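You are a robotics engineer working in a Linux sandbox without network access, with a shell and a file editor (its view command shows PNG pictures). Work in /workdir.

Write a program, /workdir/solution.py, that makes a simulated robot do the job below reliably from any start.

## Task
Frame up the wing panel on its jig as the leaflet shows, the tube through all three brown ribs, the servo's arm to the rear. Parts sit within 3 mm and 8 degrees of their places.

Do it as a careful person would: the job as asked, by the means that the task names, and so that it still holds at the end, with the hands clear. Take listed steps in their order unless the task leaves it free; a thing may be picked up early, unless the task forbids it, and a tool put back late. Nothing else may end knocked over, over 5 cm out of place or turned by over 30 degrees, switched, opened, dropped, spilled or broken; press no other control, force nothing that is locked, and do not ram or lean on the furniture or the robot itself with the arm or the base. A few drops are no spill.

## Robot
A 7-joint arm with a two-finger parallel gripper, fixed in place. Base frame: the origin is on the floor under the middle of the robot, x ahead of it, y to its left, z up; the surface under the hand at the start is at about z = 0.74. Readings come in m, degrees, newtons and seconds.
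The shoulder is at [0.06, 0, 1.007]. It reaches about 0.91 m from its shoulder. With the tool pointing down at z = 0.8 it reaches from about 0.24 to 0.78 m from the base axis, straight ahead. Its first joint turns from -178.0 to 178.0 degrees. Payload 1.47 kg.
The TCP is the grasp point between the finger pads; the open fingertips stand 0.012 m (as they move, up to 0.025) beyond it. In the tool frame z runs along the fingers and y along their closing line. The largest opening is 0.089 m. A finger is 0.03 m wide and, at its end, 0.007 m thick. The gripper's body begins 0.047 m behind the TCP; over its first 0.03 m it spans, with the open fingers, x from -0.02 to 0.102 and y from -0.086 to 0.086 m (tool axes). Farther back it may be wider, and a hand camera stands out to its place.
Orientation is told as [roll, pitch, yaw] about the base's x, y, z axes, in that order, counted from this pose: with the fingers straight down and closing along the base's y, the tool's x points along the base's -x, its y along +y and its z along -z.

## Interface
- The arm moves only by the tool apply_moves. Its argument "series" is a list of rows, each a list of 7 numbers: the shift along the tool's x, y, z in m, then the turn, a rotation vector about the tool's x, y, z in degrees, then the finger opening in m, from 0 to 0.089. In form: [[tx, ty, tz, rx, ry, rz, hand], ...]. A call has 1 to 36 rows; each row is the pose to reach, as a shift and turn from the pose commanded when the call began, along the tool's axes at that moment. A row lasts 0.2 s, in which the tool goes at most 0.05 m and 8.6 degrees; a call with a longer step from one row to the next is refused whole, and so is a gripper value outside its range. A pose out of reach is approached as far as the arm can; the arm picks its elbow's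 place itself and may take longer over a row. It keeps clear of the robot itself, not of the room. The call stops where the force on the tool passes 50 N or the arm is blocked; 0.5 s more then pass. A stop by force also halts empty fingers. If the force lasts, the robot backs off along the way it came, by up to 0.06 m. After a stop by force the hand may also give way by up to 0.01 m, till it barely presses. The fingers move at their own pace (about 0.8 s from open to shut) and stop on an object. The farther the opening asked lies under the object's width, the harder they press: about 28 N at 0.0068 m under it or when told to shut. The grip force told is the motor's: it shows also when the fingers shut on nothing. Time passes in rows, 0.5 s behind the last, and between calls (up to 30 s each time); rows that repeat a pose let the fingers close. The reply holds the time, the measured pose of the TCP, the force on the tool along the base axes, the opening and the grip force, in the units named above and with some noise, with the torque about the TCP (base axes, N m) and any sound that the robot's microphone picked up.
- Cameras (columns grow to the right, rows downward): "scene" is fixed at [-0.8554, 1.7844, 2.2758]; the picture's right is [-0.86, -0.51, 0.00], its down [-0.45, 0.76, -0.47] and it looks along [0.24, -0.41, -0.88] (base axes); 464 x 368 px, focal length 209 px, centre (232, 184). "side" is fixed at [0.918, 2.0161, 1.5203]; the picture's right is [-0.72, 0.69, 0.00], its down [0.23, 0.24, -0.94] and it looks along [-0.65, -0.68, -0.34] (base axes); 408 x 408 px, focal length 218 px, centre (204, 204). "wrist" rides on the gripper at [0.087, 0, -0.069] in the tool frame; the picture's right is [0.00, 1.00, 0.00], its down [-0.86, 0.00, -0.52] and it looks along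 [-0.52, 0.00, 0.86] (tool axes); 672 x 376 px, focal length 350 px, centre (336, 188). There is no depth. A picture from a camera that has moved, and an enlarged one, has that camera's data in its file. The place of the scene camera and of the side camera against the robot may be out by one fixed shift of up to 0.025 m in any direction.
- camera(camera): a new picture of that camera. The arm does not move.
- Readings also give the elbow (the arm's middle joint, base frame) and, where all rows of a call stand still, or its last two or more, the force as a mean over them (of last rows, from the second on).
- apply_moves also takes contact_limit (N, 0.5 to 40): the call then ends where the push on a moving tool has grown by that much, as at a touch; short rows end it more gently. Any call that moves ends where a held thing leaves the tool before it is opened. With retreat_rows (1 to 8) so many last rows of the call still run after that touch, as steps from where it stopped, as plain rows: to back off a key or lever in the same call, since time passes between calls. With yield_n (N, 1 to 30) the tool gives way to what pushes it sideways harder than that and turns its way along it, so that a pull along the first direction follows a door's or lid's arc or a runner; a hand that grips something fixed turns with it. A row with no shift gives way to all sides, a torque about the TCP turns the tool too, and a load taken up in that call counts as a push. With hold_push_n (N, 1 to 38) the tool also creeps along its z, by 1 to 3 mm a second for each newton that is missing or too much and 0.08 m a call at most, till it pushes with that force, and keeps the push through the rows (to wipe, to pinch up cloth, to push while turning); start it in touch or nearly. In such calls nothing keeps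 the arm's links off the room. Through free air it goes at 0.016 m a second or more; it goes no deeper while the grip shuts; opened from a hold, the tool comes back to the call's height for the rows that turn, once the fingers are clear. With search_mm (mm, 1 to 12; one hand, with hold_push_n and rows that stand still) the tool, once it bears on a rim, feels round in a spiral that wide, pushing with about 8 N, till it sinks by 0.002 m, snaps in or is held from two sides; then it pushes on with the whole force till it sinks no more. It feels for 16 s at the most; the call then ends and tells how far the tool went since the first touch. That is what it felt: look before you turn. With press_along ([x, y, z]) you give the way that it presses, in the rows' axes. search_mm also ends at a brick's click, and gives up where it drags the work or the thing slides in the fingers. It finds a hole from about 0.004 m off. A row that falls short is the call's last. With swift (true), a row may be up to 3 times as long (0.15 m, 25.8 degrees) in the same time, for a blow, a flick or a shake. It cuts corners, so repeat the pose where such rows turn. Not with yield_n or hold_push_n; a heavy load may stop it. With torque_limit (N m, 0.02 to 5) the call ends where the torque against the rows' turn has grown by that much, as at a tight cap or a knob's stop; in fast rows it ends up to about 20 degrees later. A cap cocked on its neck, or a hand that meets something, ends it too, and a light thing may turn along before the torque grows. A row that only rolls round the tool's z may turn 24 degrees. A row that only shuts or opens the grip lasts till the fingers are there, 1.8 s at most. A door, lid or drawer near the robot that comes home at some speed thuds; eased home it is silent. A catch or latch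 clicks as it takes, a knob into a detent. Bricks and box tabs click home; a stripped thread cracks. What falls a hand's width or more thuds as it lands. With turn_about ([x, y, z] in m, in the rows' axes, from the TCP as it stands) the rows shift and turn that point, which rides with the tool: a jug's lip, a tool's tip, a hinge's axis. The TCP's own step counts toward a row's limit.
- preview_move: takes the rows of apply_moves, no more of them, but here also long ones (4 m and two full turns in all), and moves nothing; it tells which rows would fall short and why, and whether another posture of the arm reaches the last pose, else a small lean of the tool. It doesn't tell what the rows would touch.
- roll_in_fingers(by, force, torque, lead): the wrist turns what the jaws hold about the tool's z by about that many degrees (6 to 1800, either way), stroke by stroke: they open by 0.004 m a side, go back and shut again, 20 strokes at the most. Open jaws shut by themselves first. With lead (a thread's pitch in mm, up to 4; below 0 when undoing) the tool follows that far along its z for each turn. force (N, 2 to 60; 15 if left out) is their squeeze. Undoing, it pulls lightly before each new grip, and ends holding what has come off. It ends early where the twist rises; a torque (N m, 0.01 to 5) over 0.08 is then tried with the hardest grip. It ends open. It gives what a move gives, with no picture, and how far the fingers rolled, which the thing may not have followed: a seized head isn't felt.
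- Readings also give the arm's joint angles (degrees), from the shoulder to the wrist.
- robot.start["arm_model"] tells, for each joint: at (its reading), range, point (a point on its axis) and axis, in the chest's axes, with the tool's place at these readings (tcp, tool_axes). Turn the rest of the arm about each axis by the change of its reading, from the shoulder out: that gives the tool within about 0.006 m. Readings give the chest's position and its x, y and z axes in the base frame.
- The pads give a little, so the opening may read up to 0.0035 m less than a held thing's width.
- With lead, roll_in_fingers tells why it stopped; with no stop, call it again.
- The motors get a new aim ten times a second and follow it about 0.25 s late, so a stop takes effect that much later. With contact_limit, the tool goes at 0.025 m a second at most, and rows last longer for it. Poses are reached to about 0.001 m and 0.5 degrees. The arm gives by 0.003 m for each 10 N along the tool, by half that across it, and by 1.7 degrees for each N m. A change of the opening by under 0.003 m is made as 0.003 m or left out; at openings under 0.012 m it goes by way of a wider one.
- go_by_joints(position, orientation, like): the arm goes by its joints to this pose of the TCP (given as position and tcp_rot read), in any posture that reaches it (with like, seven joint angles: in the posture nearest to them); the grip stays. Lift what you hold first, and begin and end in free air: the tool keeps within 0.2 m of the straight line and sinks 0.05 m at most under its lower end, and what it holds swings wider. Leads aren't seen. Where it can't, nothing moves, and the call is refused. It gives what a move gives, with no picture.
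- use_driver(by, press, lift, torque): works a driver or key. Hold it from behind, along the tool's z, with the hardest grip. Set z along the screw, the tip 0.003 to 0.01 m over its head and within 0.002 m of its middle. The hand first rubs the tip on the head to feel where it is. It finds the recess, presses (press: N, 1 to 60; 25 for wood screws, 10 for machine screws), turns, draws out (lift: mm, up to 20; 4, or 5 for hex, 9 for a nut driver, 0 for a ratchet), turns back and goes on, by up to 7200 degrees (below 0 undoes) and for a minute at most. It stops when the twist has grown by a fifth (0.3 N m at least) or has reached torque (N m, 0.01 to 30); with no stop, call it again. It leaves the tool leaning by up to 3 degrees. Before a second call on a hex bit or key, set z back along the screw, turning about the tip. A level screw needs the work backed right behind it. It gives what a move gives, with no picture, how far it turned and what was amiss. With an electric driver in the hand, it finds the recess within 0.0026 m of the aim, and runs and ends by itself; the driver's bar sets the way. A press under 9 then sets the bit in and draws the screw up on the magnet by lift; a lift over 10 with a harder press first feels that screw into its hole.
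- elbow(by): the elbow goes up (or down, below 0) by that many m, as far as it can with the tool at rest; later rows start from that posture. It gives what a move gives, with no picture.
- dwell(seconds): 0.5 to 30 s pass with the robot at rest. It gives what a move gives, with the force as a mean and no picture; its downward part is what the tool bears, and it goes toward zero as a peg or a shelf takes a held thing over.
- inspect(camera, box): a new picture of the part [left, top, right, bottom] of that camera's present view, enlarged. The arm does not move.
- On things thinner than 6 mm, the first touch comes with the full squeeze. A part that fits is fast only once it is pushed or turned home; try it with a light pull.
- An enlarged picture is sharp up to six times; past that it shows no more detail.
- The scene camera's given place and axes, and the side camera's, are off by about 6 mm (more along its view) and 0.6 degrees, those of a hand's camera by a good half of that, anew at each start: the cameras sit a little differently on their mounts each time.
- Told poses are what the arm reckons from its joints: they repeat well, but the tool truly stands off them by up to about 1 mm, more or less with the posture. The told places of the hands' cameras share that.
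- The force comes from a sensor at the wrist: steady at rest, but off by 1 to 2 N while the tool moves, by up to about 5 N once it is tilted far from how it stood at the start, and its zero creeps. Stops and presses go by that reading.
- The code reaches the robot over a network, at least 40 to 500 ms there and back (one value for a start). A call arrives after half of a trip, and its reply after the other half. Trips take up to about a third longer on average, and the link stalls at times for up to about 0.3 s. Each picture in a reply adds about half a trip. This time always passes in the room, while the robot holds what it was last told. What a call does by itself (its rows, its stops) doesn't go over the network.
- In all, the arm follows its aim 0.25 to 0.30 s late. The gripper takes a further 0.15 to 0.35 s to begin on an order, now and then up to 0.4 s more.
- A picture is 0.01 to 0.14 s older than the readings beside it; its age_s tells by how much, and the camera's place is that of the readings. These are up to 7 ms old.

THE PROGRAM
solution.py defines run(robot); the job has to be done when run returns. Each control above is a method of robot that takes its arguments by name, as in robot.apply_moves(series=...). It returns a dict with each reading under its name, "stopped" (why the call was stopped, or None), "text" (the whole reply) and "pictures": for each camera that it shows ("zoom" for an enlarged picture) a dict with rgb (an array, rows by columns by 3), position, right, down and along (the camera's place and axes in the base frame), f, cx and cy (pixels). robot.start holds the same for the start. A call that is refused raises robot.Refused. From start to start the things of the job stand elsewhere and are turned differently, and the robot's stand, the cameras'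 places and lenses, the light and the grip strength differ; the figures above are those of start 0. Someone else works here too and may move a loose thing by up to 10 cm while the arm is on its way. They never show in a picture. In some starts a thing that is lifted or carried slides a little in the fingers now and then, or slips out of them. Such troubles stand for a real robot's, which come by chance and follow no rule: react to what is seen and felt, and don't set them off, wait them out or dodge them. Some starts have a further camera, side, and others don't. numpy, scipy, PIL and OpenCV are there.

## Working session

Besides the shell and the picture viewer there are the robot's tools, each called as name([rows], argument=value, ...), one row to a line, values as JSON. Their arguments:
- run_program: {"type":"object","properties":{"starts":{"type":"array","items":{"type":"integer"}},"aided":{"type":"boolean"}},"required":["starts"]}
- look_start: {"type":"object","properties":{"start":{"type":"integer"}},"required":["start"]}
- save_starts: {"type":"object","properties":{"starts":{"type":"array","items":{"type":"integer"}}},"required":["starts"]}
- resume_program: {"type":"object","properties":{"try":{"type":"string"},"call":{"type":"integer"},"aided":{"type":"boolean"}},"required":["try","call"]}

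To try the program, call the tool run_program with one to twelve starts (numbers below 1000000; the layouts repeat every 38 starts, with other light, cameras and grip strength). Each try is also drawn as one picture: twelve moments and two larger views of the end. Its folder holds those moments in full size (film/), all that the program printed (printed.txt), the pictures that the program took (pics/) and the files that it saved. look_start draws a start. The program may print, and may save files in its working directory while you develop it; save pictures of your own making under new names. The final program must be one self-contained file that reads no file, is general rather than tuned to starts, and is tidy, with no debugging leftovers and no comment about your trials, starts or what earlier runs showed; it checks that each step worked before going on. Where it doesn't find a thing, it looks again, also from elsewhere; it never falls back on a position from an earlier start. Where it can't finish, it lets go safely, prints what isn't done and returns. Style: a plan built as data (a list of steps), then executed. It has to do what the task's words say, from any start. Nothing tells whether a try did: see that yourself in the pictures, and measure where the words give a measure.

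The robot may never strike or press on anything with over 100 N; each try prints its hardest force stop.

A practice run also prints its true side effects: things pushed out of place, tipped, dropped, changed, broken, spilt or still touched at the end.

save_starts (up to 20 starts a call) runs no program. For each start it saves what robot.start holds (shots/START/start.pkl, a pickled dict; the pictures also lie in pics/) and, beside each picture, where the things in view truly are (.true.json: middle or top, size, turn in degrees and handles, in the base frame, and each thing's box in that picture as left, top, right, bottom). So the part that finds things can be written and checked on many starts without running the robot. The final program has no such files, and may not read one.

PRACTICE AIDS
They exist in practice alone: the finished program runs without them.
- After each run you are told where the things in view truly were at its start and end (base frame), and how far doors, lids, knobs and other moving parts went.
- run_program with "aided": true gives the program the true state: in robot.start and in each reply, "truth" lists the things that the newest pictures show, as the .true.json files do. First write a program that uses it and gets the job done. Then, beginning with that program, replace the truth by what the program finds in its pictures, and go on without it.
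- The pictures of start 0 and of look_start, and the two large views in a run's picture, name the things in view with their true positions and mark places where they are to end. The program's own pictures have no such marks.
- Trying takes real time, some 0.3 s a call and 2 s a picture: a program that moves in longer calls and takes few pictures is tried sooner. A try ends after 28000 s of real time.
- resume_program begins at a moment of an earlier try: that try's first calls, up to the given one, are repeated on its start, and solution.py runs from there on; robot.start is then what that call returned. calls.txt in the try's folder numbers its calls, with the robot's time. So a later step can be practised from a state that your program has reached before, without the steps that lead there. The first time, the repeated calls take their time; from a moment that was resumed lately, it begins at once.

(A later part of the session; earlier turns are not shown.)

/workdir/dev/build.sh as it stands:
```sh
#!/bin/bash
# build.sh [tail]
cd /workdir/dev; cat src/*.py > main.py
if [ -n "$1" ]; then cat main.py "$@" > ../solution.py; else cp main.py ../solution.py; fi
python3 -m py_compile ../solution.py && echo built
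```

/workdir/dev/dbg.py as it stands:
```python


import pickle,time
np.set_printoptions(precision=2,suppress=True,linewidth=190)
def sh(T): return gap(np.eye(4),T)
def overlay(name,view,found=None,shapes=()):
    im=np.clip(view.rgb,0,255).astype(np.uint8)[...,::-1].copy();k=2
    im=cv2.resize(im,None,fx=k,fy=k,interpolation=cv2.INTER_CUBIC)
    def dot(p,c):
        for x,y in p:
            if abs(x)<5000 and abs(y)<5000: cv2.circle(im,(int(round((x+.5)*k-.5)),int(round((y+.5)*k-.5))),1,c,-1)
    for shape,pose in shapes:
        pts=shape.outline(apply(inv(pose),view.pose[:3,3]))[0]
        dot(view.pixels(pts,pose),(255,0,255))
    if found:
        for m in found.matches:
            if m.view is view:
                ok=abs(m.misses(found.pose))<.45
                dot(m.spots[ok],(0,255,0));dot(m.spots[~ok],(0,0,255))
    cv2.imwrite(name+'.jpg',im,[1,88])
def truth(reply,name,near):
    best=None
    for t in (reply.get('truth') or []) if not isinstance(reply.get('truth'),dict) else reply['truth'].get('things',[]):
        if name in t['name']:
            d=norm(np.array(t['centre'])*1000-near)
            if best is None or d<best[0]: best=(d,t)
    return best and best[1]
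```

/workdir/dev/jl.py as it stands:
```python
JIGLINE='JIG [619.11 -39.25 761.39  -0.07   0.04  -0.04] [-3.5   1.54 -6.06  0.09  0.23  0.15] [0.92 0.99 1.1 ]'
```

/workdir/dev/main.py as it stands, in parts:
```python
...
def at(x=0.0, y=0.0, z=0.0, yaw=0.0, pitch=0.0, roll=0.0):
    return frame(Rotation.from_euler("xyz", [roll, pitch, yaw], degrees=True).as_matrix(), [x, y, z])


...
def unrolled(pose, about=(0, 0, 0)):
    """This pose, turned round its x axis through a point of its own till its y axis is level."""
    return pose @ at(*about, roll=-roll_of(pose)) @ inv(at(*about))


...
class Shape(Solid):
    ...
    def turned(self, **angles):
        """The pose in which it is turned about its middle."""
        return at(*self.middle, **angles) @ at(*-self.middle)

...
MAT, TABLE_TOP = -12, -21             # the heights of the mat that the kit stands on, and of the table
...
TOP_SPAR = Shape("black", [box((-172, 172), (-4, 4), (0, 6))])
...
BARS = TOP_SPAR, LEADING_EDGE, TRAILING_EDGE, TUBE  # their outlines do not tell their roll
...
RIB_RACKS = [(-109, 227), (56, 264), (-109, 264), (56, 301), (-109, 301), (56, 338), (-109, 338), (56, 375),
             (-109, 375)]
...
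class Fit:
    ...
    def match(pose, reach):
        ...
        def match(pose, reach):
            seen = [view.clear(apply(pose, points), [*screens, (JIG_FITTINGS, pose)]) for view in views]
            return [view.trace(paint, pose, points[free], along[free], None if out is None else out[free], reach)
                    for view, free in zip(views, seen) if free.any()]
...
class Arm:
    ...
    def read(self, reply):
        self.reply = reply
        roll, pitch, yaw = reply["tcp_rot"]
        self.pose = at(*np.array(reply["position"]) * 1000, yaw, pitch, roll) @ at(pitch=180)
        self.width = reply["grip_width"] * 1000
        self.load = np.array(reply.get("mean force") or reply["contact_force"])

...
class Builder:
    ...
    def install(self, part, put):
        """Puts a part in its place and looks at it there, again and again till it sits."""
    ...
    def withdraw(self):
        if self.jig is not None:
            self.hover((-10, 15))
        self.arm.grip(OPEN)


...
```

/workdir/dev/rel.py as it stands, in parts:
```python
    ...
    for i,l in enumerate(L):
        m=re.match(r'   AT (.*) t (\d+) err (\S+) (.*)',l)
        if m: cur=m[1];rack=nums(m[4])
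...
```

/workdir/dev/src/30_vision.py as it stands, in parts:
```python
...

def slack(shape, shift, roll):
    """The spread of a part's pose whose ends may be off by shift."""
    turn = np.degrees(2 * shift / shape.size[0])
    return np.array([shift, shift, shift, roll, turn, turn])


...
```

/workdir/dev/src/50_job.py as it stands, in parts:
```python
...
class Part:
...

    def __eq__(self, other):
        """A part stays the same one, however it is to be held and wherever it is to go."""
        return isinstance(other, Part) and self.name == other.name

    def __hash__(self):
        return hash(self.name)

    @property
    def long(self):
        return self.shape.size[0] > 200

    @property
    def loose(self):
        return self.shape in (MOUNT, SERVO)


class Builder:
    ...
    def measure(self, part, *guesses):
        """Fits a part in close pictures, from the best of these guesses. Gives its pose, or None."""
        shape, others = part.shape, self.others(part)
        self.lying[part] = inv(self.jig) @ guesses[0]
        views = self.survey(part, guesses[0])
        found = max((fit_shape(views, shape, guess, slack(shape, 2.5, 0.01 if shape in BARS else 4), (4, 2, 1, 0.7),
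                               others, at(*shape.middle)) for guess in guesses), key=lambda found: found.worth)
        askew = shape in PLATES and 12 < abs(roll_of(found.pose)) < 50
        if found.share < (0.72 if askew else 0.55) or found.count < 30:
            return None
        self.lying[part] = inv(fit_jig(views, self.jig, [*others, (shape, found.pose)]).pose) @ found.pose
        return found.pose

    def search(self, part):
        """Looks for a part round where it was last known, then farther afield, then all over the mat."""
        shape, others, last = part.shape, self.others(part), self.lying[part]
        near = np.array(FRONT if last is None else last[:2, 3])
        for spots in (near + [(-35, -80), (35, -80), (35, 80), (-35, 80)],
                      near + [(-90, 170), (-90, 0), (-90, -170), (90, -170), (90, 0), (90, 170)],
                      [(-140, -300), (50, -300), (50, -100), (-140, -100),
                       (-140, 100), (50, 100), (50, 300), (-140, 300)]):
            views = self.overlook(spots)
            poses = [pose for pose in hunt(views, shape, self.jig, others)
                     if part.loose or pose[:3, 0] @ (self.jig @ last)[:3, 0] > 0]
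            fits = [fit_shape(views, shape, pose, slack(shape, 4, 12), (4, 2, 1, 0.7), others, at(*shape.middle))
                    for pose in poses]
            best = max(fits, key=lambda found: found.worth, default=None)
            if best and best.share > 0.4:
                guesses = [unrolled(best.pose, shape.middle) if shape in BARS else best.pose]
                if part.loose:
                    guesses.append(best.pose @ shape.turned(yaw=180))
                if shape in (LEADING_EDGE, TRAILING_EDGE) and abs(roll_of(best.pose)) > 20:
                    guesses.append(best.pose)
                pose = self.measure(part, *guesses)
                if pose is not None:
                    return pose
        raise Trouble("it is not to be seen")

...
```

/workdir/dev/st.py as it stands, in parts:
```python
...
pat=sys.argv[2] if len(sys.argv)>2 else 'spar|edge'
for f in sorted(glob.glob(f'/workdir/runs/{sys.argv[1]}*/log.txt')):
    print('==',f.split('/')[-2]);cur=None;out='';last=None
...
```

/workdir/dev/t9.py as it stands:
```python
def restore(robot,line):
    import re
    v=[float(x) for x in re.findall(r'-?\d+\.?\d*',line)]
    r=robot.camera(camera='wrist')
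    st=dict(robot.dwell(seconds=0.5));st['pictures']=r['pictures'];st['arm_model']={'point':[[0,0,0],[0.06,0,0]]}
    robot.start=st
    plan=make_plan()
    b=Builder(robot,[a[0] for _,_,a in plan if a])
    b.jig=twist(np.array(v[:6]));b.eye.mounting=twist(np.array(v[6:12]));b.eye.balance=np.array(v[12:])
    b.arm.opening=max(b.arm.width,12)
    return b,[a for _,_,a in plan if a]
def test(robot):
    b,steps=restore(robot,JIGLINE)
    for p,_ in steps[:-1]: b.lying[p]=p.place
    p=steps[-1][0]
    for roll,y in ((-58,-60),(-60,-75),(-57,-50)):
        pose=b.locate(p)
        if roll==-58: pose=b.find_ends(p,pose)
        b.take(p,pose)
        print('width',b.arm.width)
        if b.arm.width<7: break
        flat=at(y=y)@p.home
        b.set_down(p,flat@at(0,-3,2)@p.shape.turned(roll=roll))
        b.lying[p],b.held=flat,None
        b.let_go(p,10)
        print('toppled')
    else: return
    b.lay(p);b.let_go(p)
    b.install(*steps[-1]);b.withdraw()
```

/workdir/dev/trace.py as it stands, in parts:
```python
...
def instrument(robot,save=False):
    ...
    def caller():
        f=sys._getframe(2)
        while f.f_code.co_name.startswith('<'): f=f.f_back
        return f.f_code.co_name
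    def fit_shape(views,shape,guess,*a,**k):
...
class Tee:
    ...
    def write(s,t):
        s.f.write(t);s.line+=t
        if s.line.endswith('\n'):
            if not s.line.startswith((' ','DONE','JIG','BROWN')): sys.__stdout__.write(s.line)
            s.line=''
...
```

```bash
cd /workdir/runs/037_start324; grep -v "fit\[search\]" log.txt | grep -v "^    part   " | cut -c1-150 | tail -n +11 | head -90
```

```text
   GRASP [-20.   0.  -1.] yaw 0 (0, 19)
   fit[take] n22 0.67 103 [ 0.    0.1  -0.01 -0.01 -0.01  0.32] 
    tips c [ -39.04 -265.96    0.54] F [0.2 0.1 0.2] w 18.7 
    tips c [ -39.34 -266.06   -5.66] F [0.1 0.1 0.1] w 18.7 
width 7.9
    part c [ -20.49 -359.44    4.7 ] F [-0.04 -0.12  0.14] w 7.9 
   SINK -0.8
toppled
   fit[measure] n26 0.46 113 [-0.12  1.4  -2.42 -0.    0.84 -0.05] 
   fit[measure] n34 0.49 116 [ 2.7   0.12 -2.75 -0.   -0.47  0.1 ] 
   fit[measure] n44 0.46 110 [ 2.38  0.07 -3.89 -0.   -0.06  0.05] 
   fit[measure] n56 0.36 89 [ 0.02 -0.41 -3.9  -0.    0.09 -0.01] 
Traceback (most recent call last):
  File "solution.py", line 1466, in run
    try: (globals().get('test') or run0)(robot)
         ~~~~~~~~~~~~~~~~~~~~~~~~~~~~~~~^^^^^^^
  File "solution.py", line 1486, in test
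    pose=b.locate(p)
  File "solution.py", line 1436, in g
    r=f(self,*a,**k);after(self,r,*a);return r
  File "solution.py", line 980, in locate
    return self.search(part) if pose is None else pose
           ~~~~~~~~~~~^^^^^^
  File "solution.py", line 964, in search
    raise Trouble("it is not to be seen")
<run_path>.Trouble: it is not to be seen
```

```bash
cd /workdir/dev; python3 - <<'E'
def edit(p,pairs):
    s=open(p).read()
    for a,b in pairs:
        assert s.count(a)==1,(a,s.count(a))
        s=s.replace(a,b)
    open(p,'w').write(s)
edit('src/50_job.py',[
('''        found = max((fit_shape(views, shape, guess, slack(shape, 2.5, 0.01 if shape in BARS else 4), (4, 2, 1, 0.7),
                               others, at(*shape.middle)) for guess in guesses), key=lambda found: found.worth)
''','''        spread = slack(shape, 2.5, 0.01 if shape in BARS else 4)
        found = best_fit(views, shape, guesses, spread, others)
        if shape is TOP_SPAR and found.share < 0.55:
            found = best_fit(views, shape, [guess @ shape.turned(roll=90) for guess in guesses], spread, others)
            found.pose = unrolled(found.pose, shape.middle)
'''),
('''            fits = [fit_shape(views, shape, pose, slack(shape, 4, 12), (4, 2, 1, 0.7), others, at(*shape.middle))
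                    for pose in poses]
            best = max(fits, key=lambda found: found.worth, default=None)
''','''            best = best_fit(views, shape, poses, slack(shape, 4, 12), others)
''')])
edit('src/30_vision.py',[
('''def slack(shape''','''def best_fit(views, shape, guesses, spread, others):
    """The best of the fits of a part that start from these guesses, or None if there are none."""
    fits = [fit_shape(views, shape, guess, spread, (4, 2, 1, 0.7), others, at(*shape.middle)) for guess in guesses]
    return max(fits, key=lambda found: found.count * found.share ** 2, default=None)


def slack(shape'''),
('''
    @property
    def worth(self):
        return self.count * self.share ** 2
''','')])
edit('trace.py',[("while f.f_code.co_name.startswith('<'): f=f.f_back","while f.f_code.co_name.startswith(('<','best_fit')): f=f.f_back")])
E
./build.sh dbg.py trace.py jl.py t9.py
```

```text
built
```

resume_program(try="031_start324", call=720)

```text
start 324: the program ran to its end; ended at 1221 s after 160 calls; force stops 0; side effects: none; picture: runs/038_start324/film.png
truly, at the start (base frame, m): tall slotted spar middle [0.6, -0.266, 0.757], turned 0.0 degrees; low slotted spar middle [0.6, -0.3, 0.755], turned 0.0 degrees; wing rib middle [0.676, 0.224, 0.761], turned -90.0 degrees; carbon joiner tube middle [0.47, 0.07, 0.761], turned -90.0 degrees; servo mount middle [0.413, -0.018, 0.757], turned -176.0 degrees; wing servo middle [0.476, -0.203, 0.764], turned -136.0 degrees; carbon top spar middle [0.6, -0.334, 0.762], turned 0.0 degrees; leading edge strip middle [0.6, -0.368, 0.766], turned 0.0 degrees; trailing edge strip middle [0.6, -0.414, 0.763], turned 0.0 degrees; green kit board middle [0.6, -0.04, 0.751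], turned -90.0 degrees; wing jig middle [0.62, -0.04, 0.759], turned -90.0 degrees
truly, at the end (base frame, m): tall slotted spar middle [0.583, -0.04, 0.769], turned -90.0 degrees; low slotted spar middle [0.653, -0.04, 0.767], turned -90.0 degrees; root rib middle [0.615, 0.12, 0.773], turned -90.0 degrees; root rib middle [0.615, 0.08, 0.773], turned -90.0 degrees; root rib middle [0.615, 0.04, 0.773], turned -90.0 degrees; wing rib middle [0.615, 0.0, 0.773], turned -90.0 degrees; wing rib middle [0.615, -0.12, 0.773], turned -90.0 degrees; wing rib middle [0.615, -0.16, 0.773], turned -90.0 degrees; wing rib middle [0.615, -0.04, 0.773], turned -90.0 degrees; wing rib middle [0.615, -0.08, 0.773], turned -90.0 degrees; wing rib middle [0.615, -0.2, 0.773], turned -90.0 degrees; carbon joiner tube middle [0.604, 0.1, 0.772], turned -90.0 degrees; servo mount middle [0.618, -0.099, 0.771], turned -91.0 degrees; wing servo middle [0.62, -0.1, 0.779], turned -90.0 degrees; carbon top spar middle [0.583, -0.04, 0.783], turned -90.0 degrees; leading edge strip middle [0.547, -0.04, 0.768], turned -90.0 degrees
width 7.9
toppled
width 6.0
```

```bash
cd /workdir/runs/038_start324; grep -v "fit\[search\]" log.txt | grep -v "^    part   " | cut -c1-150 | tail -n +11 | head -90
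```

```text
   fit[measure] n21 0.84 233 [ 0.    0.04  0.69  0.   -0.01  0.04] 
   GRASP [-20.   0.  -1.] yaw 0 (0, 19)
   fit[take] n22 0.82 124 [ 0.    0.27 -0.01  0.   -0.01  0.07] 
    tips c [ -38.85 -265.31   -0.16] F [-0.4 -0.1  0.3] w 18.7 
    tips c [ -39.94 -266.1    -6.16] F [0.  0.  0.3] w 18.7 
width 7.9
    part c [ -20.48 -360.35    4.52] F [0.03 0.02 0.14] w 7.9 
   SINK -0.5
toppled
   fit[measure] n26 0.49 120 [-0.68  1.06 -2.79 -0.    0.21 -0.43] 
   fit[measure] n26 0.87 211 [ 0.62  0.74 -1.07  0.   -0.48 -0.14] 
   AT top spar t 1102 err 353.0 [ -20.52 -352.09   -1.04    0.06    0.14   -0.53] 
   GRASP [-20.   0.  -1.] yaw 0 (0, 19)
   fit[take] n27 0.49 75 [ 0.   -0.78 -0.   -0.   -0.    0.25] 
    tips c [ -39.58 -353.02    3.34] F [-0.2  0.4  0. ] w 18.0 
    tips c [ -39.6  -354.19   -2.46] F [-0.1  0.4 -0.1] w 18.0 
width 6.0
    part c [ -19.78 -369.34    4.62] F [ 0.01 -0.21  0.01] w 6.0 
   SINK -0.5
   fit[measure] n31 0.95 240 [-0.15  0.96 -1.44  0.    0.36  0.32] 
   AT top spar t 1145 err 363.7 [ -20.66 -362.69   -3.1    -0.      0.36    0.29] 
   fit[measure] n39 0.88 220 [ 0.1   0.03  0.17  0.   -0.03  0.1 ] 
   fit[measure] n39 0.89 214 [-0.68  0.04  0.09  0.   -0.2   0.1 ] 
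   fit[measure] n39 0.84 219 [ 0.    0.    0.16  0.   -0.05  0.11] 
   fit[measure] n39 0.88 207 [-0.37  0.04  0.14  0.   -0.3   0.07] 
   fit[measure] n39 0.79 213 [ 0.   -0.    0.12  0.   -0.09  0.1 ] 
   fit[measure] n39 0.90 198 [ 0.98  0.05  0.2   0.   -0.34  0.07] 
   fit[measure] n39 0.79 222 [ 0.   -0.01  0.21  0.   -0.07  0.11] 
   GRASP [-20.   0.  -1.] yaw 0 (0, 19)
   fit[take] n40 0.79 122 [ 0.   -0.12 -0.01 -0.01 -0.01 -0.12] 
    tips c [ -40.43 -364.01    1.52] F [0.  0.2 0.3] w 18.7 
    tips c [ -39.23 -363.55   -4.58] F [0.1 0.1 0.1] w 18.7 
   fit[sight] n41 0.80 56 [-0.    0.82 -0.   -0.    0.   -0.09] 
   jig[sight] 0.82 84 [-0.63  0.   -0.53  0.    0.01 -0.  ]
    part c [-35.92   0.31  29.12] F [-0.07 -0.22  0.07] w 7.9 
    part c [-36.82  -0.56  26.26] F [ 0.12 -0.12  0.21] w 7.9 
   SINK -0.1
   fit[measure] n45 0.69 150 [-0.12 -0.92  0.49 -0.    0.12  0.01] 
   AT top spar t 1214 err 1.2 [-37.04   0.35  19.55  -0.     0.05 -90.05] [-0.35 -1.04  0.55 -0.    0.05 -0.05]
DONE top spar t 1214 real 318
```

```bash
cd /workdir/dev; grep -n camera ../runs/031_start318/calls.txt | sed -n '40,44p'; python3 - <<'E'
s=open('t9.py').read()
i=s.index("def test")
s=s[:i]+'''def test(robot):
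    b,steps=restore(robot,JIGLINE)
    pale=[r for r in RIB_RACKS if r not in [(-109,227),(56,301),(-109,338)]];brown=[(-109,227),(56,301),(-109,338)]
    for (p,_),r in zip(steps[2:11],pale+brown): b.lying[p]=at(*r,MAT)
    for p,_ in steps[:3]: b.lying[p]=p.place
    for st in steps[3:6]: b.install(*st)
    b.withdraw()
'''
open('t10.py','w').write(s)
E
echo "JIGLINE='$(head -1 ../runs/031_start318/log.txt)'" > jl.py; ./build.sh dbg.py trace.py jl.py t10.py
```

```text
199:199 246.4 s camera
202:202 249.4 s camera
213:213 262.9 s camera
215:215 264.4 s camera
218:218 266.9 s camera
built
```

resume_program(try="031_start318", call=215)

```text
start 318: the program ran to its end; ended at 480 s after 168 calls; force stops 0; side effects: none; picture: runs/039_start318/film.png
truly, at the start (base frame, m): tall slotted spar middle [0.65, -0.266, 0.757], turned 0.0 degrees; low slotted spar middle [0.65, -0.3, 0.755], turned 0.0 degrees; root rib middle [0.561, 0.298, 0.761], turned -90.0 degrees; root rib middle [0.726, 0.261, 0.761], turned -90.0 degrees; root rib middle [0.561, 0.187, 0.761], turned -90.0 degrees; wing rib middle [0.561, 0.335, 0.761], turned -90.0 degrees; wing rib middle [0.561, 0.261, 0.761], turned -90.0 degrees; wing rib middle [0.561, 0.224, 0.761], turned -90.0 degrees; wing rib middle [0.726, 0.335, 0.761], turned -90.0 degrees; wing rib middle [0.726, 0.298, 0.761], turned -90.0 degrees; wing rib middle [0.726, 0.224, 0.761], turned -90.0 degrees; carbon joiner tube middle [0.52, 0.07, 0.761], turned -90.0 degrees; servo mount middle [0.472, 0.048, 0.759], turned -156.0 degrees; wing servo middle [0.544, -0.141, 0.764], turned 10.0 degrees; carbon top spar middle [0.65, -0.334, 0.762], turned 0.0 degrees; leading edge strip middle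 [0.65, -0.368, 0.766], turned 0.0 degrees
truly, at the end (base frame, m): tall slotted spar middle [0.634, -0.039, 0.769], turned -90.0 degrees; low slotted spar middle [0.704, -0.039, 0.767], turned -90.0 degrees; root rib middle [0.561, 0.298, 0.761], turned -90.0 degrees; root rib middle [0.726, 0.261, 0.761], turned -90.0 degrees; root rib middle [0.561, 0.187, 0.761], turned -90.0 degrees; wing rib middle [0.561, 0.335, 0.761], turned -90.0 degrees; wing rib middle [0.666, -0.119, 0.773], turned -90.0 degrees; wing rib middle [0.666, -0.159, 0.773], turned -90.0 degrees; wing rib middle [0.726, 0.335, 0.761], turned -90.0 degrees; wing rib middle [0.666, -0.079, 0.773], turned -90.0 degrees; wing rib middle [0.666, -0.199, 0.773], turned -90.0 degrees; carbon joiner tube middle [0.52, 0.07, 0.761], turned -90.0 degrees; servo mount middle [0.472, 0.048, 0.759], turned -156.0 degrees; wing servo middle [0.544, -0.141, 0.764], turned 10.0 degrees; carbon top spar middle [0.65, -0.334, 0.762], turned 0.0 degrees; leading edge strip middle [0.65, -0.368, 0.766], turned 0.0 degrees
```

```bash
cd /workdir/runs/039_start318; grep -v "fit\[search\]" log.txt | grep -v "^    part   " | cut -c1-150 | head -110; grep -c swing joints.txt
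```

```text
   fit[measure] n3 0.00 0 [0. 0. 0. 0. 0. 0.] 
   fit[measure] n9 0.66 125 [ 0.1   1.23 -0.02  4.05  0.01 -0.01] 
   AT pale rib at -120 mm t 281 err 418.4 [-109.5   271.94   -4.77  -92.68    3.67    0.63] 
   fit[measure] n11 0.84 120 [ 0.69  0.16 -0.52 -0.32 -0.17 -0.07] 
   AT pale rib at -80 mm t 284 err 394.9 [-108.62  300.57  -11.8    -0.31   -0.16   -0.04] 
   GRASP [ 3.   0.  11.5] yaw 0 (0, 14)
   fit[take] n12 0.90 100 [ 0.16 -0.24 -0.01 -0.   -0.01  0.1 ] 
    tips c [-104.76  301.21    3.92] F [ 0.6 -0.2 -0.6] w 14.7 
    tips c [-104.75  301.01   -1.58] F [ 0.5 -0.5 -0.2] w 14.7 
   fit[sight] n13 1.00 13 [-0.   -0.29  0.    0.   -0.   -0.14] 
   jig[sight] 0.98 378 [-0.5   0.42  0.08  0.05 -0.06  0.  ]
    part c [ -4.63 -79.83  18.77] F [-0.28  0.41 -0.34] w 3.2 
    part c [ -4.84 -79.73  16.9 ] F [-0.07  0.46  0.23] w 3.2 
   SINK -0.2
   fit[measure] n15 0.81 103 [-0.55 -0.6  -0.85 -0.26 -1.46  0.47] 
   AT pale rib at -80 mm t 330 err 1.3 [ -4.72 -80.34  -0.78  -0.28  -1.45   0.52] [-0.72 -0.34 -0.78 -0.28 -1.45  0.52]
DONE pale rib at -80 mm t 330 real 74
   fit[measure] n17 0.73 155 [ 0.03  0.95  0.28  0.99 -0.06 -0.15] 
   AT pale rib at -120 mm t 334 err 418.3 [-109.45  271.84   -4.77  -91.67    3.53    0.67] 
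   GRASP [-14.    4.5  12.5] yaw 0 (0, np.float64(36.0))
   fit[take] n18 0.82 101 [ 0.4   0.03 -0.04 -0.01 -0.06 -0.03] 
    tips c [-123.43  283.91   -3.39] F [-0.4 -0.2  0.4] w 36.1 
    tips c [-123.83  284.44   -8.5 ] F [ 0.2 -0.2  0.6] w 36.1 
    part c [ 55.58 254.79   2.11] F [-0.01 -0.13  0.19] w 24.8 
   SINK -2.8
    tips c [ 41.43 267.13 -12.49] F [ 0.09 -0.38  0.97] w 28.1 stopped in row 5: the force on the tool changed by as much a
    tips c [ 41.   256.04 -11.98] F [ 0.38 -0.12  0.24] w 28.1 
    tips c [ 42.22 266.03 -11.79] F [ 0.41 -0.32  0.16] w 28.1 
    tips c [ 41.5  254.73 -11.68] F [ 0.4  -0.23 -0.01] w 28.1 
   fit[measure] n20 0.93 182 [ 2.75 -0.49  0.36 -0.11 -0.14 -0.03] 
   AT pale rib at -120 mm t 381 err 379.1 [ 58.83 253.64 -11.88  -0.18  -0.12  -0.07] 
   GRASP [-8.  0.  8.] yaw 0 (0, 14)
   fit[take] n21 0.91 147 [ 0.32 -0.07 -0.   -0.01 -0.01  0.03] 
    tips c [ 51.43 253.54   1.51] F [ 0.5  0.3 -0.1] w 14.7 
    tips c [ 51.04 254.59  -5.09] F [0.4 0.  0.5] w 14.7 
   fit[sight] n22 1.00 57 [ 0.   -0.75 -0.    0.   -0.    0.32] 
   jig[sight] 0.94 277 [-0.45  0.22 -0.09  0.11 -0.04  0.01]
    part c [  -4.36 -119.3    18.15] F [-0.28 -0.58  0.02] w 3.2 
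    part c [  -5.15 -119.8    16.25] F [-0.31 -0.47  0.09] w 3.2 
   SINK 0.9
   fit[measure] n24 0.96 145 [-0.45  0.25  0.07 -0.8  -0.25 -0.05] 
   AT pale rib at -120 mm t 426 err 0.6 [  -4.48 -119.86    0.13   -0.79   -0.22   -0.03] [-0.48  0.14  0.13 -0.79 -0.22 -0.03]
DONE pale rib at -120 mm t 426 real 198
   fit[measure] n26 0.91 117 [ 0.33  0.7   0.56 -0.09  1.47 -0.52] 
   AT pale rib at -80 mm t 429 err 0.2 [ -4.02 -80.02   0.17  -0.46   0.09   0.03] [-0.02 -0.02  0.17 -0.46  0.09  0.03]
DONE pale rib at -80 mm t 429 real 201
   fit[measure] n28 0.94 152 [ 0.72 -0.22 -0.51  0.   -0.13 -0.  ] 
   AT pale rib at -40 mm t 434 err 382.6 [ 56.57 337.58 -12.19   0.01  -0.12  -0.03] 
   GRASP [3. 0. 8.] yaw 0 (8, 14)
   fit[take] n29 1.00 123 [-0.66  0.1   0.    0.01 -0.   -0.03] 
    tips c [ 58.44 338.03   3.29] F [ 0.2 -0.2 -0.3] w 14.7 
    tips c [ 58.64 336.76  -3.24] F [ 0.5  0.3 -0.4] w 14.7 
   fit[sight] n30 0.95 57 [-0.   -0.82  0.    0.   -0.    0.29] 
   jig[sight] 0.90 375 [-0.47  0.37 -0.35  0.1  -0.01  0.05]
    part c [ -5.21 -40.1   18.81] F [-0.06 -0.07  0.14] w 2.8 
    part c [ -4.32 -39.5   17.11] F [-0.04 -0.11 -0.26] w 2.8 
   SINK 5.9
   fit[measure] n32 0.93 120 [ 0.7   0.35 -0.55 -1.23 -0.93 -0.02] 
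   AT pale rib at -40 mm t 475 err 1.0 [ -3.5  -39.59  -0.69  -1.21  -0.86   0.04] [ 0.5   0.41 -0.69 -1.21 -0.86  0.03]
DONE pale rib at -40 mm t 475 real 250
0
```

```bash
cd /workdir/dev; ./build.sh dbg.py trace.py
cat > chk.py <<'E'
"""chk.py RUNPREFIX: last measured error per part and retries"""
import sys,re,glob
for f in sorted(glob.glob(f'/workdir/runs/{sys.argv[1]}*/log.txt')):
    L=open(f).read().split('\n');errs={};n={}
    for l in L:
        m=re.match(r'   AT (.*) t (\d+) err (\S+)',l)
        if m: errs[m[1]]=float(m[3]);n[m[1]]=n.get(m[1],0)+1
    sw=open(f.replace('log.txt','joints.txt')).read().count('swing cruise')//2
    J=[[float(x) for x in re.findall(r'-?\d+\.?\d*',l.split('[')[2].split(']')[0])] for l in open(f.replace('log.txt','joints.txt'))]
    print(f.split('/')[-2],'swings',sw,'J1max',max(abs(j[0]) for j in J[30:]),'J3max',max(abs(j[2]) for j in J[30:]),'| big',{k:v for k,v in errs.items() if v>1.7},'| retried',{k:v-2 for k,v in n.items() if v>2})
E
```

```text
built
```

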